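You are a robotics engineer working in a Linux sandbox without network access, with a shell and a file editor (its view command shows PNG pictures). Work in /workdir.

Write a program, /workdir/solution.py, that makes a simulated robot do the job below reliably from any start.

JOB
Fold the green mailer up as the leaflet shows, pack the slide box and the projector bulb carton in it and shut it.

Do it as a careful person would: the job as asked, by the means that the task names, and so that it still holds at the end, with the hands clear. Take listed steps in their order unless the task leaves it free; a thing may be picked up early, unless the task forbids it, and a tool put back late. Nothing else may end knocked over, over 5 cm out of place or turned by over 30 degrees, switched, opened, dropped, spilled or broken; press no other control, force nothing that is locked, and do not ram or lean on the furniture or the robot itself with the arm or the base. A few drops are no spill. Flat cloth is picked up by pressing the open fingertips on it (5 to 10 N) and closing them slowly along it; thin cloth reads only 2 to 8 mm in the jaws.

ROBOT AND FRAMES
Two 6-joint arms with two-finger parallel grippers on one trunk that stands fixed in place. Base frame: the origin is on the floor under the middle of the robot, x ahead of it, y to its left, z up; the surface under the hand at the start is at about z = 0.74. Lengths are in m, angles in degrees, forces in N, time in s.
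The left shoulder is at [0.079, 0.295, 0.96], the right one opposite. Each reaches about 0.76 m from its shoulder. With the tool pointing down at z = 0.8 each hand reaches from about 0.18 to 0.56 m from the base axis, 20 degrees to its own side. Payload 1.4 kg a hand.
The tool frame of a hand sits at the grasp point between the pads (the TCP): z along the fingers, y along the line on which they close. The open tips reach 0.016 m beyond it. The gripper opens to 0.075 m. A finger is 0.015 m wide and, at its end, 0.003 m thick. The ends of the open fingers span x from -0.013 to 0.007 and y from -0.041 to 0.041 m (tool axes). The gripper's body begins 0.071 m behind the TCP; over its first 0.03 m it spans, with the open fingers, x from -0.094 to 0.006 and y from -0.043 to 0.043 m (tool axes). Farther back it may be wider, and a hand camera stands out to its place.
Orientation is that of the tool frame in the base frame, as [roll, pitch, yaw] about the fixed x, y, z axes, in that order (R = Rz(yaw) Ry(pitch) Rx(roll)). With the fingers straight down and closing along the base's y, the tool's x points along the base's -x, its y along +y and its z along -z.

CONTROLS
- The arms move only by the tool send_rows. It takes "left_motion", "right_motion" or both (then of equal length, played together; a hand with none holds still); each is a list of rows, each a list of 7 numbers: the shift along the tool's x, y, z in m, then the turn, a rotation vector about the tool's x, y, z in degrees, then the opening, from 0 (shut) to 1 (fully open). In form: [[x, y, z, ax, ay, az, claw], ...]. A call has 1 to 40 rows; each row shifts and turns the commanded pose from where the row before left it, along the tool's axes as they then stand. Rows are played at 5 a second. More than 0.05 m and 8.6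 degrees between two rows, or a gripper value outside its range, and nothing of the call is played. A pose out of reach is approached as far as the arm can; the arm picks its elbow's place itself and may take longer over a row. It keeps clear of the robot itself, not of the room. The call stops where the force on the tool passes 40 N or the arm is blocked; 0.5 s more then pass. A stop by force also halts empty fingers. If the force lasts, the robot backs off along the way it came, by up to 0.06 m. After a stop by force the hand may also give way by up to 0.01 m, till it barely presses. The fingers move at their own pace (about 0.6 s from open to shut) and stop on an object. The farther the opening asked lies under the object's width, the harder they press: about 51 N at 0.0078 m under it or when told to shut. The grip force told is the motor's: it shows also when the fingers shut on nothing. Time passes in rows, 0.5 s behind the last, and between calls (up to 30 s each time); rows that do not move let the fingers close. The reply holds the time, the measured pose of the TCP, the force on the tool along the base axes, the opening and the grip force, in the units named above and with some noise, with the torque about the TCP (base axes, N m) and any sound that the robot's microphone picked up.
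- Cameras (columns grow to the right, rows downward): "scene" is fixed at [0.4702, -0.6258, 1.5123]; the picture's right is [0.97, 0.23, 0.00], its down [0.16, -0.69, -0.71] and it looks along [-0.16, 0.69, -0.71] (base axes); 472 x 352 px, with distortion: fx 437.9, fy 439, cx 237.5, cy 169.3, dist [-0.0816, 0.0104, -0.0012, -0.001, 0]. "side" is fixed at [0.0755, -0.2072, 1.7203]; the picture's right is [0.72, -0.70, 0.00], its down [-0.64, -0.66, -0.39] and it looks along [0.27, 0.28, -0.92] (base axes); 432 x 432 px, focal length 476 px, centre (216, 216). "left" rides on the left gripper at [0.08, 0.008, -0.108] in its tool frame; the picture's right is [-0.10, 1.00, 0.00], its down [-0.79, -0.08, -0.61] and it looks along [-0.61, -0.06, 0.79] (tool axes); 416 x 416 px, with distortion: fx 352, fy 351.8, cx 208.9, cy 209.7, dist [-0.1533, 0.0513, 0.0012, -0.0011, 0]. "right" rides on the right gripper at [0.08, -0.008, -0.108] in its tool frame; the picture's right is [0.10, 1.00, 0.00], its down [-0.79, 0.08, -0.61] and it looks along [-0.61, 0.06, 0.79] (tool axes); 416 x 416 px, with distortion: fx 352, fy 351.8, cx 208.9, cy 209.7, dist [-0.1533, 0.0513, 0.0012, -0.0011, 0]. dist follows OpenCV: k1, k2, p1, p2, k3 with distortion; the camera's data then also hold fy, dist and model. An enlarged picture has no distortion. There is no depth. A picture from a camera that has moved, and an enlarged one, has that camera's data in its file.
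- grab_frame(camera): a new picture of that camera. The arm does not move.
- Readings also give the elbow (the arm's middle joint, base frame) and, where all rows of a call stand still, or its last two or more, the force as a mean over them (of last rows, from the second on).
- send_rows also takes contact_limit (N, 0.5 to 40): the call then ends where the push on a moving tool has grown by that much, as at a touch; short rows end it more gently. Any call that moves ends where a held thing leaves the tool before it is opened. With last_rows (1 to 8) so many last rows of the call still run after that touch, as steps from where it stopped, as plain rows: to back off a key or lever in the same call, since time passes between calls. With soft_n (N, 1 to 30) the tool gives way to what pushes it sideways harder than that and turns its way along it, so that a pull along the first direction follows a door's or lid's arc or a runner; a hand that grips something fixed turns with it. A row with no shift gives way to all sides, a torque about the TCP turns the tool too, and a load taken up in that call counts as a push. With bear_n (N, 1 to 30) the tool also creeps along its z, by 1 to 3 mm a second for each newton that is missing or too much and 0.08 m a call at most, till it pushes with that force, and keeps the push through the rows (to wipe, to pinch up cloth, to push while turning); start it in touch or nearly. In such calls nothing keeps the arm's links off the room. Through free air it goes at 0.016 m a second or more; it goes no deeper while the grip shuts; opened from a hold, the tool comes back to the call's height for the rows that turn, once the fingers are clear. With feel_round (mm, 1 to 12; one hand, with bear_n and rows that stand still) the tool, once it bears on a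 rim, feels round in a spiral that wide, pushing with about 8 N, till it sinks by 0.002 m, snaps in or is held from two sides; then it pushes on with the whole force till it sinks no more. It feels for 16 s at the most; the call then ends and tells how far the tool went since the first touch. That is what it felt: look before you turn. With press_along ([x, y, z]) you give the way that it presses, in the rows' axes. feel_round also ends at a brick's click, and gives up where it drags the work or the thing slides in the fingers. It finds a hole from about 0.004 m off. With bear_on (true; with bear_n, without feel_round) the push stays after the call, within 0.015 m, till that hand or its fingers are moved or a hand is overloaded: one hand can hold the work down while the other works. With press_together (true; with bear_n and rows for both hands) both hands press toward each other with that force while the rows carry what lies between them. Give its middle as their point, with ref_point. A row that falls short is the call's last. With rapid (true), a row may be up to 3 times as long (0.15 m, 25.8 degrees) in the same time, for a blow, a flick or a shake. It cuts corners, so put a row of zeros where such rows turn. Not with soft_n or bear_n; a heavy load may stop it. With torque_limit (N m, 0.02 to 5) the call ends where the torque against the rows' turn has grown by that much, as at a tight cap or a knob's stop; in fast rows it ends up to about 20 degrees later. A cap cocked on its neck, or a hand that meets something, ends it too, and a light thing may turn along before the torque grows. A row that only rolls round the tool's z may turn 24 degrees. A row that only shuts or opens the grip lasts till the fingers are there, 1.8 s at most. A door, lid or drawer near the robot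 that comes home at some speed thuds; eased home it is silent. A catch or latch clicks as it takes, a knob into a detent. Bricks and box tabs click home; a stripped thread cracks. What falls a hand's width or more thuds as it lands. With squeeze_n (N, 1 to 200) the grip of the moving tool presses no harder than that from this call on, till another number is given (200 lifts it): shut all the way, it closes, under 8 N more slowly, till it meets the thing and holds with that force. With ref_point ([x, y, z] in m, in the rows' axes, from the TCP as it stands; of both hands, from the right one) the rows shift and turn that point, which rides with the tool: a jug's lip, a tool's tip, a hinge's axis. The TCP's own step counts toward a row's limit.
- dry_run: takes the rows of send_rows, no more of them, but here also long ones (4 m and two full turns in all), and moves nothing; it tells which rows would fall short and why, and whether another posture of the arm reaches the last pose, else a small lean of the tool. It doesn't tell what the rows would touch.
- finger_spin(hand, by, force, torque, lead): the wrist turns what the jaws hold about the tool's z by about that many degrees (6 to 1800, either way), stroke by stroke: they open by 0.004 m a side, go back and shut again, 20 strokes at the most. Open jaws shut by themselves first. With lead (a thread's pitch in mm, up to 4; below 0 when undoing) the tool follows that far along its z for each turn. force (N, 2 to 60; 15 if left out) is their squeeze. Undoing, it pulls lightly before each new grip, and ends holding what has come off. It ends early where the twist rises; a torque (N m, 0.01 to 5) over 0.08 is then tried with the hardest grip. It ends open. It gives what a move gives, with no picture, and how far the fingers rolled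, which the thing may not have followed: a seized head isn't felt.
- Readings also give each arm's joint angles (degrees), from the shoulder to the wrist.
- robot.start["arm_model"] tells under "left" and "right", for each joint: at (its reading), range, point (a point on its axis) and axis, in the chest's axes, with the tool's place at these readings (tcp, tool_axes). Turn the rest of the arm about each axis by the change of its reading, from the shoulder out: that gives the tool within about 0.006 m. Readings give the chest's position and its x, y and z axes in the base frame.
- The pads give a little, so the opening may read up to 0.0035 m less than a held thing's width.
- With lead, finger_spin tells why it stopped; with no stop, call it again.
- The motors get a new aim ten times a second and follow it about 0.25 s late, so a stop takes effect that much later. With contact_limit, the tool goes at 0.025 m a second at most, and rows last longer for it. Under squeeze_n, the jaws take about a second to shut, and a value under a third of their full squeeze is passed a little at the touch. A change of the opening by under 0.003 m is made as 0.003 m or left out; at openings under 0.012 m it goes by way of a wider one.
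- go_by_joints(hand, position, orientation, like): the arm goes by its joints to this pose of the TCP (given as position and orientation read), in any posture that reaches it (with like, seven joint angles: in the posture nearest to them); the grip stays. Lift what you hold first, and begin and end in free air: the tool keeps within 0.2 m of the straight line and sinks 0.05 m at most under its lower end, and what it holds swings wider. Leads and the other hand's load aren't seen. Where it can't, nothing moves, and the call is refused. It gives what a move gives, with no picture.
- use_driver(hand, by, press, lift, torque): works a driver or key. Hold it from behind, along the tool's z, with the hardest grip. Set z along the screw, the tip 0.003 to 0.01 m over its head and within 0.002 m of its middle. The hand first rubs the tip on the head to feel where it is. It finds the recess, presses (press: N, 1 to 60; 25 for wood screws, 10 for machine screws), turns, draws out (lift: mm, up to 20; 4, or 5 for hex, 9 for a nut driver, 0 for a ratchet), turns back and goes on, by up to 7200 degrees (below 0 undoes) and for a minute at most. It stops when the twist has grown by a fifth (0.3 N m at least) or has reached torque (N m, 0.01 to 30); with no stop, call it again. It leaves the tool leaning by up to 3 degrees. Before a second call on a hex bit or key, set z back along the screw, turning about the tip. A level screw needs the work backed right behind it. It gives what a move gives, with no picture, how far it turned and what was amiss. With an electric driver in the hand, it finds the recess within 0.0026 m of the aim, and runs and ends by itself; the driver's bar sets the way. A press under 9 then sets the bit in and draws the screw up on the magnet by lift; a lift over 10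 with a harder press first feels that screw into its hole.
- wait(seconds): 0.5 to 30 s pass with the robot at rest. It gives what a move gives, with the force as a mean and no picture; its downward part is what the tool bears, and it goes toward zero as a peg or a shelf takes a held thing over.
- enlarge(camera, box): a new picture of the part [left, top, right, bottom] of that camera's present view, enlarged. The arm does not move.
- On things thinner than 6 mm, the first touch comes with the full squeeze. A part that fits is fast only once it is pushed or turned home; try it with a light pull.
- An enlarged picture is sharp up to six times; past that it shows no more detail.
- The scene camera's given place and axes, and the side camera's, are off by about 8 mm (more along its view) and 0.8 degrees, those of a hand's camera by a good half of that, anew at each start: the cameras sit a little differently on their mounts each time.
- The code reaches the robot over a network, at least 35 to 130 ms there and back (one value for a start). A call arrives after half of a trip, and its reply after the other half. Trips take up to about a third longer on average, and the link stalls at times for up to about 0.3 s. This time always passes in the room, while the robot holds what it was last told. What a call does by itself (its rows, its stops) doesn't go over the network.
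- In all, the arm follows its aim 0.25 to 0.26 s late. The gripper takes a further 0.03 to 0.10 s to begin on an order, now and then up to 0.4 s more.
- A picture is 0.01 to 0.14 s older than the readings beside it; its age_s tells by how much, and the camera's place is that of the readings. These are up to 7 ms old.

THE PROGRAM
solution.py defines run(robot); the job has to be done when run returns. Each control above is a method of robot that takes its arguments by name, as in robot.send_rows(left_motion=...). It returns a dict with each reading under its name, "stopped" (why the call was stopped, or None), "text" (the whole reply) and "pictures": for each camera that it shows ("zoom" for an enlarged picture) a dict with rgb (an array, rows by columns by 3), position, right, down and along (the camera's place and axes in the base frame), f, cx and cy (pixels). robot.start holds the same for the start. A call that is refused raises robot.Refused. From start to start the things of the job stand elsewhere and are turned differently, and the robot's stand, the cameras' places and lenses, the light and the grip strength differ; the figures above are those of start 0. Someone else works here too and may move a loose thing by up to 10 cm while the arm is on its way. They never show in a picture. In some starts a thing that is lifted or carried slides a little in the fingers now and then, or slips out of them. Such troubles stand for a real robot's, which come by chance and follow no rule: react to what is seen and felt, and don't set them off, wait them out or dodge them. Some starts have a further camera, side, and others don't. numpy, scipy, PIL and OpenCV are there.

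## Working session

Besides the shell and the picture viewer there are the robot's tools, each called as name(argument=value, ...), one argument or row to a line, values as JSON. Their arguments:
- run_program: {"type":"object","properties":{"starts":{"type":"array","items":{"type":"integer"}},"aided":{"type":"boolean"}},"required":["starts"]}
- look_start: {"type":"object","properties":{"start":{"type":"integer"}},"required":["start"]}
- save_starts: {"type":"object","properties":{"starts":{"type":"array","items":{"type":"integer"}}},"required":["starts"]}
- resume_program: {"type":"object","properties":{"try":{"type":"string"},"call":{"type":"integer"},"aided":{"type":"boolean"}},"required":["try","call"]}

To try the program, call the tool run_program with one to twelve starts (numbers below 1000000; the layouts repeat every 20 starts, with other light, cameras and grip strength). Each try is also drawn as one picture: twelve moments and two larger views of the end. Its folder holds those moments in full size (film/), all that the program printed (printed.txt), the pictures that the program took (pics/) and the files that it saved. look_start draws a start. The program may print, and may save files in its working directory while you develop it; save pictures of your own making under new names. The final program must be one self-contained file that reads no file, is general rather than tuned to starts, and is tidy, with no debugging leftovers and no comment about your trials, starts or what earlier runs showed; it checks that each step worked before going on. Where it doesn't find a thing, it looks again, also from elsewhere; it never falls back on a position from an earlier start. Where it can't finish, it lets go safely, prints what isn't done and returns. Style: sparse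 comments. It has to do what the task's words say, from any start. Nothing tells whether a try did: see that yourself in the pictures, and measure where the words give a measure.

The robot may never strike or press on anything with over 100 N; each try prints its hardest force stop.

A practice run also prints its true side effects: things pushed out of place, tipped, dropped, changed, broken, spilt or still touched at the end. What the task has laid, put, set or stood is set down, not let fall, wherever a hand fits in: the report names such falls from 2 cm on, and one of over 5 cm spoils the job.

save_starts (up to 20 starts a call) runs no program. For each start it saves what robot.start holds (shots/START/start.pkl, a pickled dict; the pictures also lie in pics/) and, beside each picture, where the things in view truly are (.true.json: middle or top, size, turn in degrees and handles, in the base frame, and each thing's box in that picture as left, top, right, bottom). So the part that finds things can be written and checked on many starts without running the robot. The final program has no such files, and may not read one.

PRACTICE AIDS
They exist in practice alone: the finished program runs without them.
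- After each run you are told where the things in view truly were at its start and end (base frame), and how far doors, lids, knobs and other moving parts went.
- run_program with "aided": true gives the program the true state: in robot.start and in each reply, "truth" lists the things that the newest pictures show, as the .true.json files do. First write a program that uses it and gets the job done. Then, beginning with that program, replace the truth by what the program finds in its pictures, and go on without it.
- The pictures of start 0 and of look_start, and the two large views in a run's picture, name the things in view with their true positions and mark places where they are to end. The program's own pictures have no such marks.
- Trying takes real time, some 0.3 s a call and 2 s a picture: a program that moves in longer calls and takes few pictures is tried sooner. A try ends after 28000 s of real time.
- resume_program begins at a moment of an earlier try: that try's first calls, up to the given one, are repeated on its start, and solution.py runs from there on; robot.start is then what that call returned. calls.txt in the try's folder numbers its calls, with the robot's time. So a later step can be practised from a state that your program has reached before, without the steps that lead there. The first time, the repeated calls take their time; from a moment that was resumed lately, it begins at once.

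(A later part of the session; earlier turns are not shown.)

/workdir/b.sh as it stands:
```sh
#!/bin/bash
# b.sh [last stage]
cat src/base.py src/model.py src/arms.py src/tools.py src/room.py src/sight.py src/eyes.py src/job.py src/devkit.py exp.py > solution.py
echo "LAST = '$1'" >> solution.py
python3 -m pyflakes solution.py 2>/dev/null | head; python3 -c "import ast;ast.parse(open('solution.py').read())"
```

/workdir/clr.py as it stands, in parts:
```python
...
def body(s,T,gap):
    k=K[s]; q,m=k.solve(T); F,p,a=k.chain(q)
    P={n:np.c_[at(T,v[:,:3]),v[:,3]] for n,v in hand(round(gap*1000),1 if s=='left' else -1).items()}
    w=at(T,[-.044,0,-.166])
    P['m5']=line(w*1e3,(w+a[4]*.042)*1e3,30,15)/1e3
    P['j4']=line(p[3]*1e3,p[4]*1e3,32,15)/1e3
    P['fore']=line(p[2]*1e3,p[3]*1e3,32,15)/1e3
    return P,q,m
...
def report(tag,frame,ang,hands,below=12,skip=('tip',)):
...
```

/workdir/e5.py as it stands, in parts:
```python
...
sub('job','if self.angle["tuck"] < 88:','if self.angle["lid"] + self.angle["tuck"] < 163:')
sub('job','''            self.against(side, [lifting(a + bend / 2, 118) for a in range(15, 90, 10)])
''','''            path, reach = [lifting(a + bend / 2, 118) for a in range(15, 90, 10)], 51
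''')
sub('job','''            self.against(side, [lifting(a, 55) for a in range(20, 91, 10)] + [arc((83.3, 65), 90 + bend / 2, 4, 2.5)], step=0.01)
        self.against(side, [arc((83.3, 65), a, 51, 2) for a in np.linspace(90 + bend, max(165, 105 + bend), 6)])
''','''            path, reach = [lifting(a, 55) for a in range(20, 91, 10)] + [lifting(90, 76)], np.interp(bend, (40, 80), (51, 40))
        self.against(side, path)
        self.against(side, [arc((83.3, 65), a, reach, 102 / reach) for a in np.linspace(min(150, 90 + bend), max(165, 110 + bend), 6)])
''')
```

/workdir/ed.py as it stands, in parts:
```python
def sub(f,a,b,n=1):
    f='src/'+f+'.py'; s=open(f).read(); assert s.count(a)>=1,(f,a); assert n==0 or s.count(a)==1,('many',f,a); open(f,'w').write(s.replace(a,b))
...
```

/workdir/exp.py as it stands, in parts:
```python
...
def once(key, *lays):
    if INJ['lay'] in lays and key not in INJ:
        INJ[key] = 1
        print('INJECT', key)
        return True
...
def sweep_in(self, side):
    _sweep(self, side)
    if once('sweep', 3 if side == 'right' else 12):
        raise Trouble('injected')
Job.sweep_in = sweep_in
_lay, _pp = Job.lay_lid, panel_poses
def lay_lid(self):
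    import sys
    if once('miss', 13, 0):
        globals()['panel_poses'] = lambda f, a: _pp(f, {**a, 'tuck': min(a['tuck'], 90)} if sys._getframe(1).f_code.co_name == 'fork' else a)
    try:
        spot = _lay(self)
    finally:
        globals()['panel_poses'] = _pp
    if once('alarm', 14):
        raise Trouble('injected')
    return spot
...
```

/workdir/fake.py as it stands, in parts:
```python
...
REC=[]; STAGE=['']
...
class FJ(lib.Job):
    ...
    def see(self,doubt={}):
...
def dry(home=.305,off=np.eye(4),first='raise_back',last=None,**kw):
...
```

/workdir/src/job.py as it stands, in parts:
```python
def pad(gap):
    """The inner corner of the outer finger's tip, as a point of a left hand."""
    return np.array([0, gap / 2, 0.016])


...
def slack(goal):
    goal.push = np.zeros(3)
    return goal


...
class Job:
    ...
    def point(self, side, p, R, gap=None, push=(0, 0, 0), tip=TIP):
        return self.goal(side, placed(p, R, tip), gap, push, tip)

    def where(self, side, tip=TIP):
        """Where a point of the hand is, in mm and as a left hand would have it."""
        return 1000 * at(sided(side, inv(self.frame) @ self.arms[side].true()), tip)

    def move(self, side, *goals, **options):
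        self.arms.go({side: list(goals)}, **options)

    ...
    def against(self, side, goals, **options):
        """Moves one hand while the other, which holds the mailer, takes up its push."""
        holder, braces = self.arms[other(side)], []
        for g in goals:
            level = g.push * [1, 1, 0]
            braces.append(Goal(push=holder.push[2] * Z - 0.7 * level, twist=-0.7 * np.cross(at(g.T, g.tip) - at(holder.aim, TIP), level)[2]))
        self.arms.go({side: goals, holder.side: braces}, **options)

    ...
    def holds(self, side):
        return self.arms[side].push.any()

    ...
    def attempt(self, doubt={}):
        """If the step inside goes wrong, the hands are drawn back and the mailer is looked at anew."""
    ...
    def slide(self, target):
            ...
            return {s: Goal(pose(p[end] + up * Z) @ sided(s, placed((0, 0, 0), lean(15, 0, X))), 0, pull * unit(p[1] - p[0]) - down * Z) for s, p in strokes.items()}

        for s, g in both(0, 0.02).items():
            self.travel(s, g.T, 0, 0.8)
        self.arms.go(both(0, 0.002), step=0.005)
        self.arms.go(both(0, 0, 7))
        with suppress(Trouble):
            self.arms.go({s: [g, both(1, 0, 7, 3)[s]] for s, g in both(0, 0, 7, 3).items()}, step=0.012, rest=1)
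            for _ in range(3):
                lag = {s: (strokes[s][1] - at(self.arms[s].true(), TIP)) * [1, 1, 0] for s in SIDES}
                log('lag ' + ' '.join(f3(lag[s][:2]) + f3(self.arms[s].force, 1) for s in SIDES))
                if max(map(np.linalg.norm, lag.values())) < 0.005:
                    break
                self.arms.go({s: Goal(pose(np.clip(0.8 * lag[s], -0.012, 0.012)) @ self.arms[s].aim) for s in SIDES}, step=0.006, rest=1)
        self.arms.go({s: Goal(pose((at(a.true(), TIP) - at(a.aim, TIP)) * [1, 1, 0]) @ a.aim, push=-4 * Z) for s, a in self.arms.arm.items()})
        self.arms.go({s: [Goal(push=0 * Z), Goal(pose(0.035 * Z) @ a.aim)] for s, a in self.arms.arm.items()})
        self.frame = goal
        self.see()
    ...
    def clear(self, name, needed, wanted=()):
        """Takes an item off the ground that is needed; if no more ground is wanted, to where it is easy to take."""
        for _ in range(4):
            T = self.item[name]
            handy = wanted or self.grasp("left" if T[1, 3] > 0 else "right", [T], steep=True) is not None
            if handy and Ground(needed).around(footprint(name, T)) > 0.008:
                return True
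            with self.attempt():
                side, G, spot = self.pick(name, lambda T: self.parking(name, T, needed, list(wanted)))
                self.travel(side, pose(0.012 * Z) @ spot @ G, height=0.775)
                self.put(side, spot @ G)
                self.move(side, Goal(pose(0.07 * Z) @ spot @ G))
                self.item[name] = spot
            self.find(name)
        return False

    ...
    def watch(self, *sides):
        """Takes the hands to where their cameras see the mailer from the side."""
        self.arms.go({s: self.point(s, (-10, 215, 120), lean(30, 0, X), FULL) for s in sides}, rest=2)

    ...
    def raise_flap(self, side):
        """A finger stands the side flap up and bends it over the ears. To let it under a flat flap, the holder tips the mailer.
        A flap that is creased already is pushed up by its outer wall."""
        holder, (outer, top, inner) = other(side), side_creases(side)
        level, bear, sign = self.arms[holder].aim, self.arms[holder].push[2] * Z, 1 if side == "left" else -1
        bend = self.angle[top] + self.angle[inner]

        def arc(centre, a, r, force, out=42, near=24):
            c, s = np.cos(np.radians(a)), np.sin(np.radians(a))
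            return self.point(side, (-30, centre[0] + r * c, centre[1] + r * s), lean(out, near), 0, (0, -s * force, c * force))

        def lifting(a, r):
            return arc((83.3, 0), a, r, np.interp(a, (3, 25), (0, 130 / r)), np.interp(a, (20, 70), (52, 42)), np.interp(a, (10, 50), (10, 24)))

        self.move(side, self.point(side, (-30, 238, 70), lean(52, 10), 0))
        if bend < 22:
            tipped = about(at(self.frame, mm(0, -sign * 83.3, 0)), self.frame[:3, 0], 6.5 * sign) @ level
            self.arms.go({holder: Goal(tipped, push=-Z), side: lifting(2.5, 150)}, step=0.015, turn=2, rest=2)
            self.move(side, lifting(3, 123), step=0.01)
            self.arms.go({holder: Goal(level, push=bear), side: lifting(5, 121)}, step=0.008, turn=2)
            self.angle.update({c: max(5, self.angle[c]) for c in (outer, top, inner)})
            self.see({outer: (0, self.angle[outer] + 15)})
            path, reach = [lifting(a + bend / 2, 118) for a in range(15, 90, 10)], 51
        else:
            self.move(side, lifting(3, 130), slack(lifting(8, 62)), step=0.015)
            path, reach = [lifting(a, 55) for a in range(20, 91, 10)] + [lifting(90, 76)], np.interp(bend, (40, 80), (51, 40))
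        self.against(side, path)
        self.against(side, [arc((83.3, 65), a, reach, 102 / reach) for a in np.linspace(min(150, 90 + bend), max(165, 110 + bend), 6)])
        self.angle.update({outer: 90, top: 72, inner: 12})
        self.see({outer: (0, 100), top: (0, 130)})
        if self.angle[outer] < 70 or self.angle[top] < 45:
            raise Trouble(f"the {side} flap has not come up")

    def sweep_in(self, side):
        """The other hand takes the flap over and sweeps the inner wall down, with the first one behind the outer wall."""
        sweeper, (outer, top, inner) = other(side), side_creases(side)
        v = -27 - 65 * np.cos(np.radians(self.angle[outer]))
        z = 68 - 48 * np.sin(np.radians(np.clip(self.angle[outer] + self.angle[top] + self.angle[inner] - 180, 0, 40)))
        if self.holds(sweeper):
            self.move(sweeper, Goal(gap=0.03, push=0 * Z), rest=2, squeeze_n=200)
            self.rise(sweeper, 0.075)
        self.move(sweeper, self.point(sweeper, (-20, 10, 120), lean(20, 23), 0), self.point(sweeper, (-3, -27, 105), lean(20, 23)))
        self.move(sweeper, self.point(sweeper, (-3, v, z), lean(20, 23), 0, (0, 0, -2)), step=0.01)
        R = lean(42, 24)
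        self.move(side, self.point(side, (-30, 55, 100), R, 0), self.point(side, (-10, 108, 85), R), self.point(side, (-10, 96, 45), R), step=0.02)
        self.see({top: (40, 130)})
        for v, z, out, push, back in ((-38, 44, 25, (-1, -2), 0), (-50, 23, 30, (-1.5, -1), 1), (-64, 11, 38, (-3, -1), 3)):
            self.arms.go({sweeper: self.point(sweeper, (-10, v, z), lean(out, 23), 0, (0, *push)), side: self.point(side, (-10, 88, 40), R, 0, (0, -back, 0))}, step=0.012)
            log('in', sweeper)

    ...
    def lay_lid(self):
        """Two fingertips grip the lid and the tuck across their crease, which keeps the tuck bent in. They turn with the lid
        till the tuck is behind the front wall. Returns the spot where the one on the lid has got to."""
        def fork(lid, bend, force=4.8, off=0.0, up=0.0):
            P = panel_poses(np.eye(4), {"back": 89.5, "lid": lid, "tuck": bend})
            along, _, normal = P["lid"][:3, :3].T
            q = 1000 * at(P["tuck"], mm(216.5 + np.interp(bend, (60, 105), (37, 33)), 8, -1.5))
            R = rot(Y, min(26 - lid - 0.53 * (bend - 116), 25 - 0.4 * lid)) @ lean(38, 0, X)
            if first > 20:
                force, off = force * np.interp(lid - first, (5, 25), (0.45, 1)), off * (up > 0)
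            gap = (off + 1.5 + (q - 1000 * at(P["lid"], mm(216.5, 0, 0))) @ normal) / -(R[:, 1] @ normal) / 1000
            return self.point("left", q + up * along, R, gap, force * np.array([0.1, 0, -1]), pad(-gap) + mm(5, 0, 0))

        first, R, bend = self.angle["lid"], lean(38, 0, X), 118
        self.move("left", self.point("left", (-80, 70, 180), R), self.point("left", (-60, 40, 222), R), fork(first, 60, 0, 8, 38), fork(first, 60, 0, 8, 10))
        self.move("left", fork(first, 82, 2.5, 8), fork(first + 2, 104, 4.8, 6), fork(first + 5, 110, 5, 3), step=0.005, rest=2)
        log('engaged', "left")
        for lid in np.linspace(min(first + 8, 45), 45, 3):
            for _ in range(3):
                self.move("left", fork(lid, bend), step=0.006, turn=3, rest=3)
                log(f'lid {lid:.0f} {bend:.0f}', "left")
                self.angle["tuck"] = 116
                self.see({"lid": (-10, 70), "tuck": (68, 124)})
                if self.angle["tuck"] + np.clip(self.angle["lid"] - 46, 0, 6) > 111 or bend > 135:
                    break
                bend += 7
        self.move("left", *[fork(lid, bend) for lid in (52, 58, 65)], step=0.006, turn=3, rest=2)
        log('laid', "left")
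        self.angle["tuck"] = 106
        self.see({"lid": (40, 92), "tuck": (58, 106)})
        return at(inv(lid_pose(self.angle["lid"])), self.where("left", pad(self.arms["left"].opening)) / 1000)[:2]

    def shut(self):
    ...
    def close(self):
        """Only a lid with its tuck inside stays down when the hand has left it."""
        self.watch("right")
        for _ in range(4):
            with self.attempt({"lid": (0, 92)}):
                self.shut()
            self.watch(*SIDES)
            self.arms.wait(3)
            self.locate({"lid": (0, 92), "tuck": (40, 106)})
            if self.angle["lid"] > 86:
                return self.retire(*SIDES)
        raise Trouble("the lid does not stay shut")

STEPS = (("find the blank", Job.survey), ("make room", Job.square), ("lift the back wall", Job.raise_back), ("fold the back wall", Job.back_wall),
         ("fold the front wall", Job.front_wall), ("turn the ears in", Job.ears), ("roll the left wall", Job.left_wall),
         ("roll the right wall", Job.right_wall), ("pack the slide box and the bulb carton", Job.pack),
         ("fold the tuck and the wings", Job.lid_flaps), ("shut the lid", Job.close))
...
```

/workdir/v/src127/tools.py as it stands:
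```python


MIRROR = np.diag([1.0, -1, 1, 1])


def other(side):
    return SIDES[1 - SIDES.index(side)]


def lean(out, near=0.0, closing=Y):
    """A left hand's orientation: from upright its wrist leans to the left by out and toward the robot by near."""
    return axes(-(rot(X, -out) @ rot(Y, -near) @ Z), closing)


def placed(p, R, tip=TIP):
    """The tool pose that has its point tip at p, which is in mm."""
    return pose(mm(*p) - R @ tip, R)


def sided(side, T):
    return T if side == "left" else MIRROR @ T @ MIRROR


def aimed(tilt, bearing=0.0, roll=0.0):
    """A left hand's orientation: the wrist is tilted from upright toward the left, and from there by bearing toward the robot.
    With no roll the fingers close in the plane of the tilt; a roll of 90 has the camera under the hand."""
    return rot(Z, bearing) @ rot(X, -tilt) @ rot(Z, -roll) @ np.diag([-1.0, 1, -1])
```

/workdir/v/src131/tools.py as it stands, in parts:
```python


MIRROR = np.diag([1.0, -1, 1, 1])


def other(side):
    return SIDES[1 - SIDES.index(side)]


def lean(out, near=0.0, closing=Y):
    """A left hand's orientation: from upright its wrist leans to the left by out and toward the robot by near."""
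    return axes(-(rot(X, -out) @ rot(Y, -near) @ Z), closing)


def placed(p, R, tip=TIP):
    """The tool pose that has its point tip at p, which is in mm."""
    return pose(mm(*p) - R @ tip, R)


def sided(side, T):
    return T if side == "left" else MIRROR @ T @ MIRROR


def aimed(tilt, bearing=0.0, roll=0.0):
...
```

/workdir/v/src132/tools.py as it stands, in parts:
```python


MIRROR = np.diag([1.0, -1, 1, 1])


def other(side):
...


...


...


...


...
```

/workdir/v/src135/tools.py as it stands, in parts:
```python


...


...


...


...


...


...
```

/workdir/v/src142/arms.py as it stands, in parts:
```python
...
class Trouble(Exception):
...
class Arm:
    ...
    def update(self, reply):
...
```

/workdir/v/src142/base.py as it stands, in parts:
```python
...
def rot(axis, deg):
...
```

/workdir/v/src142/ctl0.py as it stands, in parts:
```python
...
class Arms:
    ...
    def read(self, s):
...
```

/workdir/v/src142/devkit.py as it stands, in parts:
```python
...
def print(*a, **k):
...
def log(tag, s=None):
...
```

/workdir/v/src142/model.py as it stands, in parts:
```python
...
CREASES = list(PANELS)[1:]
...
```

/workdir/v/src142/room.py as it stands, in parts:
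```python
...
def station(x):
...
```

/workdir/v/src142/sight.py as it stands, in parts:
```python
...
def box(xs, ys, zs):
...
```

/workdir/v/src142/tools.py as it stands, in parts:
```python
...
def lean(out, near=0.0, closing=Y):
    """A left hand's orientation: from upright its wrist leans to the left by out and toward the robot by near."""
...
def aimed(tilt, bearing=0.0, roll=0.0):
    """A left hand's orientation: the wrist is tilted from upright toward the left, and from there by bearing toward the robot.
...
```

```bash
cd /workdir; for d in runs/140_* runs/142_* runs/146_*; do echo -n "${d##*/} "; grep -B1 -A1 -m1 '^laid' $d/log.txt | sed 's/.*\] *-\?[0-9]* *\(E\[.*\]\)\? *\(s0\..\)\? *\(.*li=\)/\4/; s/laid l//' | sed 's/ [LR][a-z]*=[0-9/?]*//g' | tr '\n' '|' | cut -c1-150; echo; done
```

```text
140_start61 
140_start63 
140_start64 
140_start66 
140_start68 
140_start69 
140_start71 
140_start72 
140_start73 
140_start74 
140_start75 
140_start78 
142_start202 
142_start205 
142_start215 
142_start216 
142_start217 
146_start80 
146_start83 
146_start85 
146_start86 
146_start88 
146_start92 
146_start93 
146_start94 
146_start95 
146_start96 
146_start97 
146_start99 
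sed: -e expression #1, char 61: invalid reference \4 on 's' command's RHS
sed: -e expression #1, char 61: invalid reference \4 on 's' command's RHS
sed: -e expression #1, char 61: invalid reference \4 on 's' command's RHS
sed: -e expression #1, char 61: invalid reference \4 on 's' command's RHS
sed: -e expression #1, char 61: invalid reference \4 on 's' command's RHS
sed: -e expression #1, char 61: invalid reference \4 on 's' command's RHS
sed: -e expression #1, char 61: invalid reference \4 on 's' command's RHS
sed: -e expression #1, char 61: invalid reference \4 on 's' command's RHS
sed: -e expression #1, char 61: invalid reference \4 on 's' command's RHS
sed: -e expression #1, char 61: invalid reference \4 on 's' command's RHS
sed: -e expression #1, char 61: invalid reference \4 on 's' command's RHS
sed: -e expression #1, char 61: invalid reference \4 on 's' command's RHS
sed: -e expression #1, char 61: invalid reference \4 on 's' command's RHS
sed: -e expression #1, char 61: invalid reference \4 on 's' command's RHS
sed: -e expression #1, char 61: invalid reference \4 on 's' command's RHS
sed: -e expression #1, char 61: invalid reference \4 on 's' command's RHS
sed: -e expression #1, char 61: invalid reference \4 on 's' command's RHS
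sed: -e expression #1, char 61: invalid reference \4 on 's' command's RHS
sed: -e expression #1, char 61: invalid reference \4 on 's' command's RHS
sed: -e expression #1, char 61: invalid reference \4 on 's' command's RHS
sed: -e expression #1, char 61: invalid reference \4 on 's' command's RHS
sed: -e expression #1, char 61: invalid reference \4 on 's' command's RHS
sed: -e expression #1, char 61: invalid reference \4 on 's' command's RHS
sed: -e expression #1, char 61: invalid reference \4 on 's' command's RHS
sed: -e expression #1, char 61: invalid reference \4 on 's' command's RHS
sed: -e expression #1, char 61: invalid reference \4 on 's' command's RHS
sed: -e expression #1, char 61: invalid reference \4 on 's' command's RHS
sed: -e expression #1, char 61: invalid reference \4 on 's' command's RHS
sed: -e expression #1, char 61: invalid reference \4 on 's' command's RHS
```

```bash
cd /workdir; for d in runs/140_* runs/142_* runs/146_*; do echo -n "${d##*/} "; grep -B1 -A1 -m1 '^laid' $d/log.txt | grep -o 'li=[0-9/?]*\|tu=[0-9/?]*\|e \[[^]]*\]' | tr '\n' ' '; echo; done; grep -n "def arm_parts" -A22 src/sight.py src/room.py src/eyes.py | cut -c1-200; cat clr.py | head -60
```

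```text
140_start61 li=54 tu=117 e [-5 2 -10] li=75 tu=100/110 
140_start63 li=47 tu=119/115 e [-6 3 -10] li=73 tu=106/109 
140_start64 li=49 tu=118/114 e [-6 5 -10] li=74 tu=106 
140_start66 li=55 tu=113 e [-8 9 -11] li=78 tu=94/104 
140_start68 li=50 tu=119/115 e [-5 4 -10] li=76 tu=106 
140_start69 e [-7 9 -9] li=73 tu=97/103 
140_start71 li=46 tu=117 e [-8 6 -10] li=73 tu=106/110 
140_start72 li=52 tu=124/114 e [-4 4 -10] li=75 tu=106/111 
140_start73 li=51 tu=118/115 e [-6 4 -11] li=76 tu=106/109 
140_start74 li=49 tu=118/115 e [-2 6 -10] li=75 tu=106/109 
140_start75 
140_start78 li=47 tu=118/115 e [-6 3 -11] li=77 tu=101/107 
142_start202 li=47 tu=119/115 e [-6 3 -11] li=76 tu=106 
142_start205 e [-6 9 -15] li=79 tu=92/99 
142_start215 li=51 tu=117 e [-6 5 -10] li=77 tu=93/104 
142_start216 
142_start217 li=65 tu=114/108 e [-10 8 -15] li=84/81 tu=99 
146_start80 li=61 tu=69 e [-9 11 -20] li=79 tu=68 
146_start83 
146_start85 li=49/46 tu=116 e [-7 4 -9] li=75 tu=99/108 
146_start86 li=49 tu=113 e [-7 3 -9] li=75 tu=99/107 
146_start88 li=45 tu=115 e [-6 5 -9] li=73 tu=99/107 
146_start92 
146_start93 li=54 tu=91 e [-9 11 -22] li=81 tu=75 
146_start94 li=53 tu=115 e [-5 4 -9] li=76 tu=103/109 
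146_start95 li=47 tu=118/115 e [-4 11 -12] li=76 tu=99/106 
146_start96 li=50 tu=117/114 e [-5 4 -10] li=76 tu=106/109 
146_start97 e [-5 5 -8] li=74 tu=96/103 
146_start99 li=52 tu=120/115 e [-1 7 -10] li=75 tu=106/110 
src/sight.py:44:def arm_parts(arm):
src/sight.py-45-    """Sets of points whose hulls cover an arm."""
src/sight.py-46-    g = 500 * arm.opening
src/sight.py-47-    T, joints = arm.true(), at(arm.stand, arm.kin.chain(arm.true_q())[1])
src/sight.py-48-    hand = [box((-6, 8), (s * g, s * (g + 3)), [16]) + box((-85, 8), (s * g, s * (g + 22)), [-55]) for s in (1, -1)]
src/sight.py-49-    hand += [box((-98, 8), (-g - 45, g + 45), (-55, -90)), box((-80, -10), (-35, 35), (-90, -200))]
src/sight.py-50-    hand += [box((-15, 75), (-12, 12), (-118, -130)), box((70, 106), (-26, 26), (-112, -140))]
src/sight.py-51-    links = np.vstack([np.linspace(a, b, 12) for a, b in zip(joints[:4], joints[1:5])])
src/sight.py-52-    return [at(T, mm(*part)) for part in hand] + [p + 0.036 * np.array(box(*[(-1, 1)] * 3)) for p in links]
src/sight.py-53-
src/sight.py-54-
src/sight.py-55-def camera_pose(cam):
src/sight.py-56-    return pose(cam["position"], Rot.from_matrix(np.column_stack([cam["right"], cam["down"], cam["along"]])).as_matrix())
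src/sight.py-57-
src/sight.py-58-
src/sight.py-59-def nudge(x):
src/sight.py-60-    return pose(x[:3], Rot.from_rotvec(x[3:6], degrees=True).as_matrix())
src/sight.py-61-
src/sight.py-62-
src/sight.py-63-def twists(T):
src/sight.py-64-    """The motions of a shift along each axis of T and of a degree's turn about it."""
src/sight.py-65-    a = T[:3, :3].T
src/sight.py-66-    return np.block([[a, 0 * a], [np.radians(np.cross(T[:3, 3], a)), np.radians(a)]])
import pickle
for f in ('base','model','arms'): exec(open(f'/workdir/src/{f}.py').read())
from scipy.spatial.distance import cdist
st=pickle.load(open('/workdir/shots/18/start.pkl','rb'))
K={s:Kin(st['arm_model'][s],np.array(st['chest position'])) for s in SIDES}
def line(a,b,r,step=8):
    a,b=np.array(a,float),np.array(b,float); n=max(2,int(np.linalg.norm(b-a)/step)+1)
    return np.c_[np.linspace(a,b,n),np.full(n,r)]
import functools
@functools.lru_cache(None)
def hand(gap,sign):
    P={}; f=[]; t0=[]
    for z,x0 in ((15,-5),(10,-11),(4,-17),(-3,-24),(-11,-32),(-20,-41),(-30,-52),(-40,-66),(-52,-96)):
        r=(2.5+.28*(16-z))/2
        for s in (1,-1): (t0 if z>5 else f).append(line([6-r,s*(gap/2+r),z],[x0+r,s*(gap/2+r),z],r))
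    P['tip']=np.vstack(t0); P['finger']=np.vstack(f)
    w=max(44,gap/2+27)
    P['rail']=np.vstack([line([-91,y,z],[-1,y,z],7,10) for y in np.linspace(-37,37,7) for z in (-67,-81)]+[line([-91,s*(w-5),-65],[-1,s*(w-5),-65],5,10) for s in (1,-1)])
    P['box']=line([-85,-5,-97],[-85,5,-97],12)
    P['cyl']=line([-44,0,-100],[-44,0,-170],29,15)
    P['cam']=np.vstack([line([-15,0,-122],[80,8*sign,-122],6),line([88,8*sign,-121],[88,8*sign,-121],18)])
    return {k:v/1000 for k,v in P.items()}
def body(s,T,gap):
    k=K[s]; q,m=k.solve(T); F,p,a=k.chain(q)
    P={n:np.c_[at(T,v[:,:3]),v[:,3]] for n,v in hand(round(gap*1000),1 if s=='left' else -1).items()}
    w=at(T,[-.044,0,-.166])
    P['m5']=line(w*1e3,(w+a[4]*.042)*1e3,30,15)/1e3
    P['j4']=line(p[3]*1e3,p[4]*1e3,32,15)/1e3
    P['fore']=line(p[2]*1e3,p[3]*1e3,32,15)/1e3
    return P,q,m
def poly_d(Q,O):
    A,B=O,np.roll(O,-1,0); E=B-A; D=Q[:,None]-A
    t=np.clip((D*E).sum(2)/(E*E).sum(1),0,1); d=np.linalg.norm(D-t[...,None]*E,axis=2).min(1)
    c=((A[:,1]>Q[:,1:])!=(B[:,1]>Q[:,1:]))&(Q[:,:1]<A[:,0]+(Q[:,1:]-A[:,1])*E[:,0]/np.where(E[:,1]==0,1e-12,E[:,1]))
    return np.where(c.sum(1)%2,0,d)
def dists(P,frame,ang):
    out={}; names=list(P); S=np.vstack([P[n] for n in names]); idx=np.cumsum([0]+[len(P[n]) for n in names[:-1]])
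    def put(k,d):
        for n,v in zip(names,np.minimum.reduceat(d-S[:,3],idx)): out[n,k]=v*1000
    for k,T in panel_poses(frame,ang).items():
        if abs(T[2,2]-1)<1e-6 and T[2,3]<.742: continue
        Q=at(inv(T),S[:,:3]); put(k,np.hypot(poly_d(Q[:,:2],PANELS[k][3]),Q[:,2])-HALF)
    put('table',S[:,2]-.743)
    d=np.maximum(np.array([-1,-1,.80])-S[:,:3],S[:,:3]-[.16,1,.89]); put('plate',np.linalg.norm(np.maximum(d,0),axis=1)+np.minimum(d.max(1),0))
    return out
def report(tag,frame,ang,hands,below=12,skip=('tip',)):
    B={}; s=tag
    for side,(T,gap) in hands.items():
        P,q,m=body(side,T,gap); B[side]=P; d=dists(P,frame,ang)
        s+=f" | {side[0]} q{q.round().astype(int).tolist()} sp{m:.0f} "+" ".join(f"{a}/{b.replace('left ','L').replace('right ','R')}:{v:.0f}" for (a,b),v in sorted(d.items(),key=lambda kv:kv[1]) if v<below and a not in skip)
    if len(B)==2:
        d={(i,j):(cdist(a[:,:3],b[:,:3])-a[:,3:]-b[:,3]).min()*1000 for i,a in B['left'].items() for j,b in B['right'].items()}
        k=min(d,key=d.get); s+=f" | LR {k[0]}/{k[1]}:{d[k]:.0f}"
    print(s)
```

```bash
cd /workdir; cat ed.py; cat fake.py | head -70; sed -n 1,40p g10.py
```

```text
def sub(f,a,b,n=1):
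    f='src/'+f+'.py'; s=open(f).read(); assert s.count(a)>=1,(f,a); assert n==0 or s.count(a)==1,('many',f,a); open(f,'w').write(s.replace(a,b))
def method(f,name,new,indent='    '):
    import re
    f='src/'+f+'.py'; s=open(f).read()
    m=re.search(rf'^{indent}def {name}\(.*?(?=^{indent}[^\s]|^[^\s]|\Z)',s,re.S|re.M); assert m,name
    tail='\n\n' if indent else '\n\n\n'
    open(f,'w').write(s[:m.start()]+(new.strip('\n')+tail if new else '')+s[m.end():])
from lib import *
import lib, clr, builtins
G=lib.__dict__
G['f3']=lambda *a:''
for n in ("log_stop","log",'log_see','log_shot','log_item','log_survey','peek','log_lean'): G[n]=lambda *a,**k:None
exec(open('src/job.py').read(),G)
REC=[]; STAGE=['']
class FR:
    def __init__(s): s.start=pickle.load(open('shots/18/start.pkl','rb'))
def play(self,orders,**o):
    for s,r in orders.items():
        a=self[s]; a.cmd=a.read=r[-1][0]; a.q=a.kin.solve(a.read)[0]; a.opening=max(a.gap,JOB.width if a.gap==0 and o.get('squeeze_n') else 0)
    if STAGE[0].startswith('seat') and o.get('rest',1): pass
_order=lib.Arm.order
def order(self,T,gap,push,tip):
    r=_order(self,T,gap,push,tip); REC.append((STAGE[0],self.side,self.aim,max(gap,self.opening if gap==0 else 0),JOB.frame,dict(JOB.angle),self.solve(self.aim)[1],np.linalg.norm(turn_of(self.aim[:3,:3].T@T[:3,:3])))); return r
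lib.Arm.order=order; lib.Arm.true=lambda s:s.__dict__.get('aim') if 'aim' in s.__dict__ else s.kin.chain(s.q)[0]
lib.Arms.play=play; lib.Arms.wait=lambda s,t:None
class FJ(lib.Job):
    width=0; off=np.eye(4); ear_rest=17; lids=[0,78,90,92]
    def see(self,doubt={}):
        f=sys._getframe(1).f_code.co_name
        for c,(lo,hi) in doubt.items():
            if c=='left back ear' and f!='ear': v=self.ear_rest
            elif c=='back': v={'lift_back':54 if self.frame[0,3]>.29 else 30,'over_back':144 if lo>=100 else 84,'ear':63,'prop_back':84}[f]
            elif c=='front': v={'pry_front':22,'over_front':85,'ear':70}[f]
            elif c=="lid": v={"look_at_wing":0,"lay_lid":48 if hi<80 else 78,"shut":90,"locate":90}[f]
            elif c=="tuck" and f=="lay_lid": v=115
            else: v=57 if c=='tuck' else 97 if 'ear' in c or 'wing' in c else self.angle[c]
            self.angle[c]=v
    def slide(self,t):
        lib.Job.slide(self,t); self.frame=t@self.off
    def seat(self,side):
        lib.Job.seat(self,side); self.arms.clicks+=1
    def find(self,n): self.width=SIZE[n][1]
    def spot_item(self,n,T): self.k=getattr(self,'k',0)+1; return self.k%2==0
STAGES=[s.__name__ for _,s in lib.STEPS]
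def dry(home=.305,off=np.eye(4),first='raise_back',last=None,**kw):
    global JOB
    REC.clear(); STAGE[0]=''; JOB=FJ(FR()); JOB.lids=[0,45,78,90,48,48,25,25,45,78,90,75,75,85,92]; JOB.__dict__.update(kw); JOB.off=off; JOB.home=station(home); JOB.frame=station(home+.02)@off; JOB.item={n:PARK[s] for n,s in zip(SIZE,SIDES)}
    JOB.retire(*SIDES); S=STAGES; JOB.drag(station(home))
    for n in S[S.index(first):S.index(last)+1 if last else None]:
        STAGE[0]=n; JOB.width=0
        try: getattr(JOB,n)()
        except Trouble as e: builtins.print(n,'TROUBLE',e)
    return list(REC)
if __name__=='__main__':
    H=np.full((140,240),.2); who=np.full(H.shape,-1); S=STAGES
    for home in (.27,.305):
        R=dry(home); print(len(R))
        for n in S:
            r=[x for x in R if x[0]==n]
            if not r: continue
            pl=[];
            for x in r:
                P=np.vstack(list(clr.body(x[1],x[2],x[3])[0].values()))
                d=np.maximum(np.array([-1,-1,.80])-P[:,:3],P[:,:3]-[.16,1,.89]); pl.append((np.linalg.norm(np.maximum(d,0),axis=1)-P[:,3]).min())
                if n=='pack': continue
                for p in P[P[:,2]-P[:,3]<.82]:
                    k=int(p[3]/.005+.5); i,j=int((.75-p[0])/.005),int((.6-p[1])/.005); dd=p[3]**2-.005**2*(np.mgrid[-k:k+1,-k:k+1]**2).sum(0); h=np.where(dd>-1e-5,p[2]-np.sqrt(np.abs(dd))-.74,1); sl=np.s_[i-k:i+k+1,j-k:j+k+1]
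                    who[sl]=np.where(h<H[sl],S.index(n),who[sl]); H[sl]=np.minimum(H[sl],h)
            if min(x[6] for x in r)<8 or min(pl)<.02: print(home,n,len(r),'spare %.0f lean %.0f plate %.0f'%(min(x[6] for x in r),max(x[7] for x in r),1000*min(pl)))
    im=np.full(H.shape+(3,),255,np.uint8)
    for h,c in ((.06,(220,220,220)),(.042,(150,220,220)),(.031,(80,160,255)),(.022,(90,90,240))): im[H<h]=c
    im=cv2.resize(im,None,fx=6,fy=6,interpolation=0); px=lambda P:(np.c_[(.6-P[:,1]),(.75-P[:,0])]*1200).astype(np.int32)
    for v in np.arange(-.5,.6,.1): cv2.line(im,*map(tuple,px(np.array([[.05,v],[.75,v]])).tolist()),(120,120,120),1); cv2.putText(im,f'{v:.1f}',tuple(px(np.array([[.63,v]]))[0].tolist()),0,.5,0)
    for v in np.arange(.1,.75,.1): cv2.line(im,*map(tuple,px(np.array([[v,-.6],[v,.6]])).tolist()),(120,120,120),1); cv2.putText(im,f'{v:.1f}',tuple(px(np.array([[v,.43]]))[0].tolist()),0,.5,0)
    for i in range(2,140,5):
        for j in range(2,240,5):
            if H[i,j]<.042: cv2.putText(im,str(who[i,j]),(j*6-6,i*6+6),0,.4,0)
from g9 import *
def check(R,stages):
    worst={}
    for fn,r in R:
        if r[0] not in stages: continue
        P=clr.body(r[1],r[2],r[3])[0]; key=(r[0],fn,r[1][0]); w=worst.setdefault(key,[(-1,),(1,),99,0])
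        for n,p in P.items():
            v=(p[:,0]-.55-.364*(p[:,2]-.74))*.94+p[:,3]; v=np.where(np.abs(p[:,1])<.36,v,-1)
            w[0]=max(w[0],(v.max(),n))
            d=np.maximum(np.array([-1,-1,.80])-p[:,:3],p[:,:3]-[.16,1,.89]); w[1]=min(w[1],((np.linalg.norm(np.maximum(d,0),axis=1)-p[:,3]).min(),n))
        w[2]=min(w[2],r[6]); w[3]=max(w[3],r[7])
    for k,w in worst.items():
        if w[0][0]>-.01 or w[1][0]<.025 or w[2]<8: print(' ',*k,f'leaf {w[0][0]*1000:.0f} {w[0][1]} plate {w[1][0]*1000:.0f} {w[1][1]} spare {w[2]:.0f} lean {w[3]:.0f}')
if __name__=='__main__':
  for x in map(float,sys.argv[1:]):
    print(x)
    check(run(.27),('front_wall','ears','left_wall','right_wall','pack','lid_flaps','close'))
```

```bash
cd /workdir; cp -r src v/src146; cat > e6.py <<'EOF'
from ed import *
sub('job','''        A flap that is creased already is pushed up by its outer wall."""''','''        A flap that is creased already is pushed up by its outer wall, and one that is bent enough is only held there."""''')
sub('job','''            path, reach = [lifting(a + bend / 2, 118) for a in range(15, 90, 10)], 51
        else:
            self.move(side, lifting(3, 130), slack(lifting(8, 62)), step=0.015)
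            path, reach = [lifting(a, 55) for a in range(20, 91, 10)] + [lifting(90, 76)], np.interp(bend, (40, 80), (51, 40))
        self.against(side, path)
        self.against(side, [arc((83.3, 65), a, reach, 102 / reach) for a in np.linspace(min(150, 90 + bend), max(165, 110 + bend), 6)])
        self.angle.update({outer: 90, top: 72, inner: 12})
        self.see({outer: (0, 100), top: (0, 130)})
''','''            self.against(side, [lifting(a + bend / 2, 118) for a in range(15, 90, 10)])
        else:
            self.move(side, lifting(3, 130), slack(lifting(8, 62)), step=0.015)
            self.against(side, [lifting(a, 55) for a in range(20, 91, 10)] + [lifting(90, 76 if bend < 68 else 46)])
        if bend < 68:
            self.against(side, [arc((83.3, 65), a, 51, 2) for a in np.linspace(90 + bend, 165, 6)])
            self.angle.update({top: 72, inner: 12})
        self.angle[outer] = 90
        self.see({outer: (0, 100), top: (0, 130)})
''')
sub('job','''        v = -27 - 65 * np.cos(np.radians(self.angle[outer]))
        z = 68 - 48 * np.sin(np.radians(np.clip(self.angle[outer] + self.angle[top] + self.angle[inner] - 180, 0, 40)))
''','''        droop = np.radians(np.clip(self.angle[outer] + self.angle[top] + self.angle[inner] - 180, 0, 40))
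        v, z = 48 * np.cos(droop) - 75 - 65 * np.cos(np.radians(self.angle[outer])), 68 - 48 * np.sin(droop)
''')
sub('job','''        self.move(side, self.point(side, (-30, 55, 100), R, 0), self.point(side, (-10, 108, 85), R), self.point(side, (-10, 96, 45), R), step=0.02)
''','''        if not self.holds(side) or self.where(side)[2] > 58:
            self.move(side, self.point(side, (-30, 55, 100), R, 0), self.point(side, (-10, 108, 85), R), self.point(side, (-10, 96, 45), R), step=0.02)
''')
sub('job','''        till the tuck is behind the front wall. Returns the spot where the one on the lid has got to."""''','''        till the tuck is behind the front wall. Returns the spot where the one on the lid has got to.
        A lid that has sprung back half way is pushed toward its hinge instead of down, against a finger behind the box."""''')
sub('job','''            if first > 20:
                force, off = force * np.interp(lid - first, (5, 25), (0.45, 1)), off * (up > 0)
''','''            thrust = rot(Y, np.interp(lid, (55, 65), (-slant, 0))) @ (0.1, 0, -1)
''')
sub('job','''gap, force * np.array([0.1, 0, -1]), pad(-gap)''','''gap, force * thrust, pad(-gap)''')
sub('job','''        first, R, bend = self.angle["lid"], lean(38, 0, X), 118
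''','''        first, R, bend = self.angle["lid"], lean(38, 0, X), 118
        slant, backing = first * (first > 20), [self.point("right", p, aimed(65, -6), 0) for p in ((76, 160, 70), (72, 0, 38), (60, 0, 38))]
        if slant:
            self.move("right", *backing, step=0.02)
''')
sub('job','''fork(first + 2, 104, 4.8, 6), fork(first + 5, 110, 5, 3), step=0.005, rest=2)''','''fork(min(first + 2, 44), 104, 4.8, 6), fork(min(first + 5, 42), 110, 5, 3), step=0.005, rest=2)''')
sub('job','''        for lid in np.linspace(min(first + 8, 45), 45, 3):''','''        for lid in [43] if slant else np.linspace(first + 8, 45, 3):''')
sub('job','''        log('laid', "left")
''','''        log('laid', "left")
        if slant:
            self.move("right", *backing[::-1], step=0.02)
            self.watch("right")
''')
sub('job','''        for _ in range(4):
            with self.attempt({"lid": (0, 92)}):''','''        for _ in range(3):
            with self.attempt({"lid": (0, 92)}):''')
sub('job','''        raise Trouble("the lid does not stay shut")

STEPS''','''        raise Trouble("the lid does not stay shut")


STEPS''')
EOF
python3 e6.py; python3 - <<'EOF'
s=open('exp.py').read()
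s=s.replace("if once('sweep', 3 if side == 'right' else 12):","if once('sweep', *((3, 4) if side == 'right' else (12,))):")
s=s.replace("once('miss', 13, 0)","once('miss', 1, 0, 10)").replace("once('alarm', 14)","once('alarm', 14, 7, 18)")
s=s.replace("_lay, _pp =","""_clamp, _raise = Job.clamp, Job.raise_flap
def clamp(self, side):
    _clamp(self, side)
    if side == 'left' and once('clamp', 2):
        raise Trouble('injected')
def raise_flap(self, side):
    _raise(self, side)
    if once('raise', 11 if side == 'right' else 9):
        raise Trouble('injected')
Job.clamp, Job.raise_flap = clamp, raise_flap
_lay, _pp =""")
s=s.replace("min(a['tuck'], 90)","min(a['tuck'], 85)")
open('exp.py','w').write(s)
EOF
cat > g19.py <<'EOF'
from fake import *
import fake
R=dry(first='close',last='close'); J=fake.JOB
for x in (.365,.39):
  for first in (44,53):
    J.frame=station(x); J.angle.update(dict.fromkeys(CREASES,90.)); J.angle.update(lid=first,tuck=60); J.watch('left','right'); REC.clear(); J.lay_lid()
    ang={**J.angle,'lid':first,'tuck':62}; print(x,first,len(REC),'spare',min(r[6] for r in REC),'lean',max(r[7] for r in REC))
    rs=[r for r in REC if r[1]=='right']; ls=[r for r in REC if r[1]=='left']
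    if first==44:
      for r in rs[:len(rs)//2+1:3]: clr.report('r',J.frame,ang,{'right':(r[2],r[3])},15)
      k=min(rs,key=lambda r:-r[2][1,3])
      for r in ls[::8]: clr.report('l',J.frame,ang,{'left':(r[2],r[3]),'right':(k[2],0)},-99)
      P=clr.body('right',k[2],0)[0]; print({n:int(1000*((p[:,0]-.55-.364*(p[:,2]-.74))*.94+p[:,3]).max()) for n,p in P.items()})
EOF
python3 g19.py 2>&1 | cut -c1-170; ./b.sh; python3 fake.py
```

```text
0.365 44 77 spare 21.42294401102069 lean 0.0
r | r q[5, 14, 114, 50, 58, -79] sp38 
r | r q[3, 29, 101, 58, 51, -66] sp30 
r | r q[1, 42, 88, 64, 43, -53] sp24 
r | r q[-1, 53, 79, 67, 35, -38] sp21 
r | r q[-3, 60, 75, 63, 26, -20] sp24 
r | r q[4, 58, 82, 43, 25, -4] sp23 
r | r q[11, 57, 87, 25, 25, 12] sp23 finger/table:13
r | r q[18, 59, 88, 10, 27, 26] sp25 finger/table:2 rail/table:12
l | l q[10, 6, 121, 47, 59, -78] sp40  | r q[18, 59, 88, 10, 27, 26] sp25  | LR tip/tip:214
l | l q[37, 5, 108, 43, 59, -45] sp45  | r q[18, 59, 88, 10, 27, 26] sp25  | LR tip/rail:152
l | l q[37, 19, 111, 25, 61, -46] sp59  | r q[18, 59, 88, 10, 27, 26] sp25  | LR tip/rail:81
l | l q[46, 9, 137, -10, 81, -49] sp38  | r q[18, 59, 88, 10, 27, 26] sp25  | LR tip/finger:94
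{'tip': -108, 'finger': -29, 'rail': -19, 'box': -32, 'cyl': -56, 'cam': -107, 'm5': -58, 'j4': -29, 'fore': -106}
0.365 53 79 spare 21.422944011020604 lean 0.0
0.39 44 77 spare 16.09162263581686 lean 0.0
r | r q[5, 19, 108, 52, 58, -79] sp36 
r | r q[3, 34, 93, 61, 51, -66] sp27 
r | r q[1, 47, 79, 68, 43, -53] sp20 
r | r q[-1, 58, 68, 72, 35, -38] sp16 
r | r q[-2, 66, 63, 68, 26, -19] sp20 
r | r q[4, 63, 72, 50, 25, -4] sp23 
r | r q[11, 62, 77, 32, 25, 11] sp23 finger/table:13
r | r q[17, 63, 78, 17, 27, 24] sp25 finger/table:2 rail/table:12
l | l q[10, 11, 115, 48, 59, -79] sp39  | r q[17, 63, 78, 17, 27, 24] sp25  | LR tip/tip:214
l | l q[35, 10, 103, 45, 58, -48] sp43  | r q[17, 63, 78, 17, 27, 24] sp25  | LR tip/rail:152
l | l q[35, 23, 105, 28, 60, -49] sp58  | r q[17, 63, 78, 17, 27, 24] sp25  | LR tip/rail:81
l | l q[43, 13, 132, -9, 78, -52] sp43  | r q[17, 63, 78, 17, 27, 24] sp25  | LR tip/finger:94
{'tip': -85, 'finger': -5, 'rail': 4, 'box': -9, 'cyl': -32, 'cam': -83, 'm5': -35, 'j4': -5, 'fore': -81}
0.39 53 79 spare 16.09162263581689 lean 0.0
2350
0.27 raise_back 359 spare 7 lean 0 plate 27
0.27 front_wall 175 spare 6 lean 0 plate 18
0.27 lid_flaps 355 spare 2 lean 3 plate 67
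0.27 close 114 spare 3 lean 3 plate 60
2182
0.305 raise_back 191 spare 7 lean 0 plate 61
0.305 front_wall 175 spare 6 lean 0 plate 18
0.305 lid_flaps 355 spare 2 lean 3 plate 67
0.305 close 114 spare 3 lean 3 plate 60
[(0, 'survey'), (1, 'square'), (2, 'raise_back'), (3, 'back_wall'), (4, 'front_wall'), (5, 'ears'), (6, 'left_wall'), (7, 'right_wall'), (8, 'pack'), (9, 'lid_flaps'), (10, 'close')]
```

```bash
cd /workdir; cat >> g19.py <<'EOF'
print(k[2].round(3)); P=clr.body('right',k[2],0)[0]
for n,p in P.items(): print(n,p[np.argmin(p[:,2]-p[:,3])].round(3))
print(aimed(65,-6).round(2)); print([r[2][:3,3].round(3).tolist() for r in rs[:24:2]])
EOF
python3 g19.py | tail -22; cat src/tools.py | tail -8
```

```text
l | l q[35, 10, 103, 45, 58, -48] sp43  | r q[17, 63, 78, 17, 27, 24] sp25  | LR tip/rail:152
l | l q[35, 23, 105, 28, 60, -49] sp58  | r q[17, 63, 78, 17, 27, 24] sp25  | LR tip/rail:81
l | l q[43, 13, 132, -9, 78, -52] sp43  | r q[17, 63, 78, 17, 27, 24] sp25  | LR tip/finger:94
{'tip': -85, 'finger': -5, 'rail': 4, 'box': -9, 'cyl': -32, 'cam': -83, 'm5': -35, 'j4': -5, 'fore': -81}
0.39 53 79 spare 16.09162263581689 lean 0.0
[[-0.99 -0.04 -0.1   0.46]
 [-0.1   0.42  0.9  -0.01]
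 [ 0.    0.91 -0.42  0.79]
 [ 0.    0.    0.    1.  ]]
tip [ 0.46 -0.    0.78  0.  ]
finger [ 0.46 -0.01  0.78  0.  ]
rail [ 0.56 -0.08  0.78  0.01]
box [ 0.56 -0.1   0.82  0.01]
cyl [ 0.52 -0.1   0.83  0.03]
cam [ 0.39 -0.14  0.83  0.02]
m5 [ 0.49 -0.17  0.84  0.03]
j4 [ 0.56 -0.15  0.87  0.03]
fore [ 0.5  -0.17  0.93  0.03]
[[-0.99  0.04 -0.09]
 [ 0.1   0.42 -0.9 ]
 [ 0.   -0.91 -0.42]]
[[0.387, -0.219, 0.871], [0.402, -0.212, 0.863], [0.415, -0.204, 0.854], [0.429, -0.197, 0.845], [0.442, -0.19, 0.836], [0.455, -0.182, 0.827], [0.468, -0.174, 0.818], [0.467, -0.139, 0.811], [0.466, -0.103, 0.804], [0.465, -0.068, 0.797], [0.464, -0.032, 0.79], [0.452, -0.014, 0.786]]
def sided(side, T):
    return T if side == "left" else MIRROR @ T @ MIRROR


def aimed(tilt, bearing=0.0, roll=0.0):
    """A left hand's orientation: the wrist is tilted from upright toward the left, and from there by bearing toward the robot.
    With no roll the fingers close in the plane of the tilt; a roll of 90 has the camera under the hand."""
    return rot(Z, bearing) @ rot(X, -tilt) @ rot(Z, -roll) @ np.diag([-1.0, 1, -1])
```

```bash
cd /workdir; python3 - <<'EOF'
from ed import *
sub('job','aimed(65, -6), 0) for p in ((76, 160, 70), (72, 0, 38), (60, 0, 38))]','aimed(65, -4), 0) for p in ((72, 160, 70), (70, 0, 38), (60, 0, 38))]')
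EOF
./b.sh; python3 fake.py | head -3; sed -n '/def lay_lid/,/def shut/p' src/job.py
```

```text
2350
0.27 raise_back 359 spare 7 lean 0 plate 27
0.27 front_wall 175 spare 6 lean 0 plate 18
    def lay_lid(self):
        """Two fingertips grip the lid and the tuck across their crease, which keeps the tuck bent in. They turn with the lid
        till the tuck is behind the front wall. Returns the spot where the one on the lid has got to.
        A lid that has sprung back half way is pushed toward its hinge instead of down, against a finger behind the box."""
        def fork(lid, bend, force=4.8, off=0.0, up=0.0):
            P = panel_poses(np.eye(4), {"back": 89.5, "lid": lid, "tuck": bend})
            along, _, normal = P["lid"][:3, :3].T
            q = 1000 * at(P["tuck"], mm(216.5 + np.interp(bend, (60, 105), (37, 33)), 8, -1.5))
            R = rot(Y, min(26 - lid - 0.53 * (bend - 116), 25 - 0.4 * lid)) @ lean(38, 0, X)
            thrust = rot(Y, np.interp(lid, (55, 65), (-slant, 0))) @ (0.1, 0, -1)
            gap = (off + 1.5 + (q - 1000 * at(P["lid"], mm(216.5, 0, 0))) @ normal) / -(R[:, 1] @ normal) / 1000
            return self.point("left", q + up * along, R, gap, force * thrust, pad(-gap) + mm(5, 0, 0))

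        first, R, bend = self.angle["lid"], lean(38, 0, X), 118
        slant, backing = first * (first > 20), [self.point("right", p, aimed(65, -4), 0) for p in ((72, 160, 70), (70, 0, 38), (60, 0, 38))]
        if slant:
            self.move("right", *backing, step=0.02)
        self.move("left", self.point("left", (-80, 70, 180), R), self.point("left", (-60, 40, 222), R), fork(first, 60, 0, 8, 38), fork(first, 60, 0, 8, 10))
        self.move("left", fork(first, 82, 2.5, 8), fork(min(first + 2, 44), 104, 4.8, 6), fork(min(first + 5, 42), 110, 5, 3), step=0.005, rest=2)
        log('engaged', "left")
        for lid in [43] if slant else np.linspace(first + 8, 45, 3):
            for _ in range(3):
                self.move("left", fork(lid, bend), step=0.006, turn=3, rest=3)
                log(f'lid {lid:.0f} {bend:.0f}', "left")
                self.angle["tuck"] = 116
                self.see({"lid": (-10, 70), "tuck": (68, 124)})
                if self.angle["tuck"] + np.clip(self.angle["lid"] - 46, 0, 6) > 111 or bend > 135:
                    break
                bend += 7
        self.move("left", *[fork(lid, bend) for lid in (52, 58, 65)], step=0.006, turn=3, rest=2)
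        log('laid', "left")
        if slant:
            self.move("right", *backing[::-1], step=0.02)
            self.watch("right")
        self.angle["tuck"] = 106
        self.see({"lid": (40, 92), "tuck": (58, 106)})
        return at(inv(lid_pose(self.angle["lid"])), self.where("left", pad(self.arms["left"].opening)) / 1000)[:2]

    def shut(self):
```

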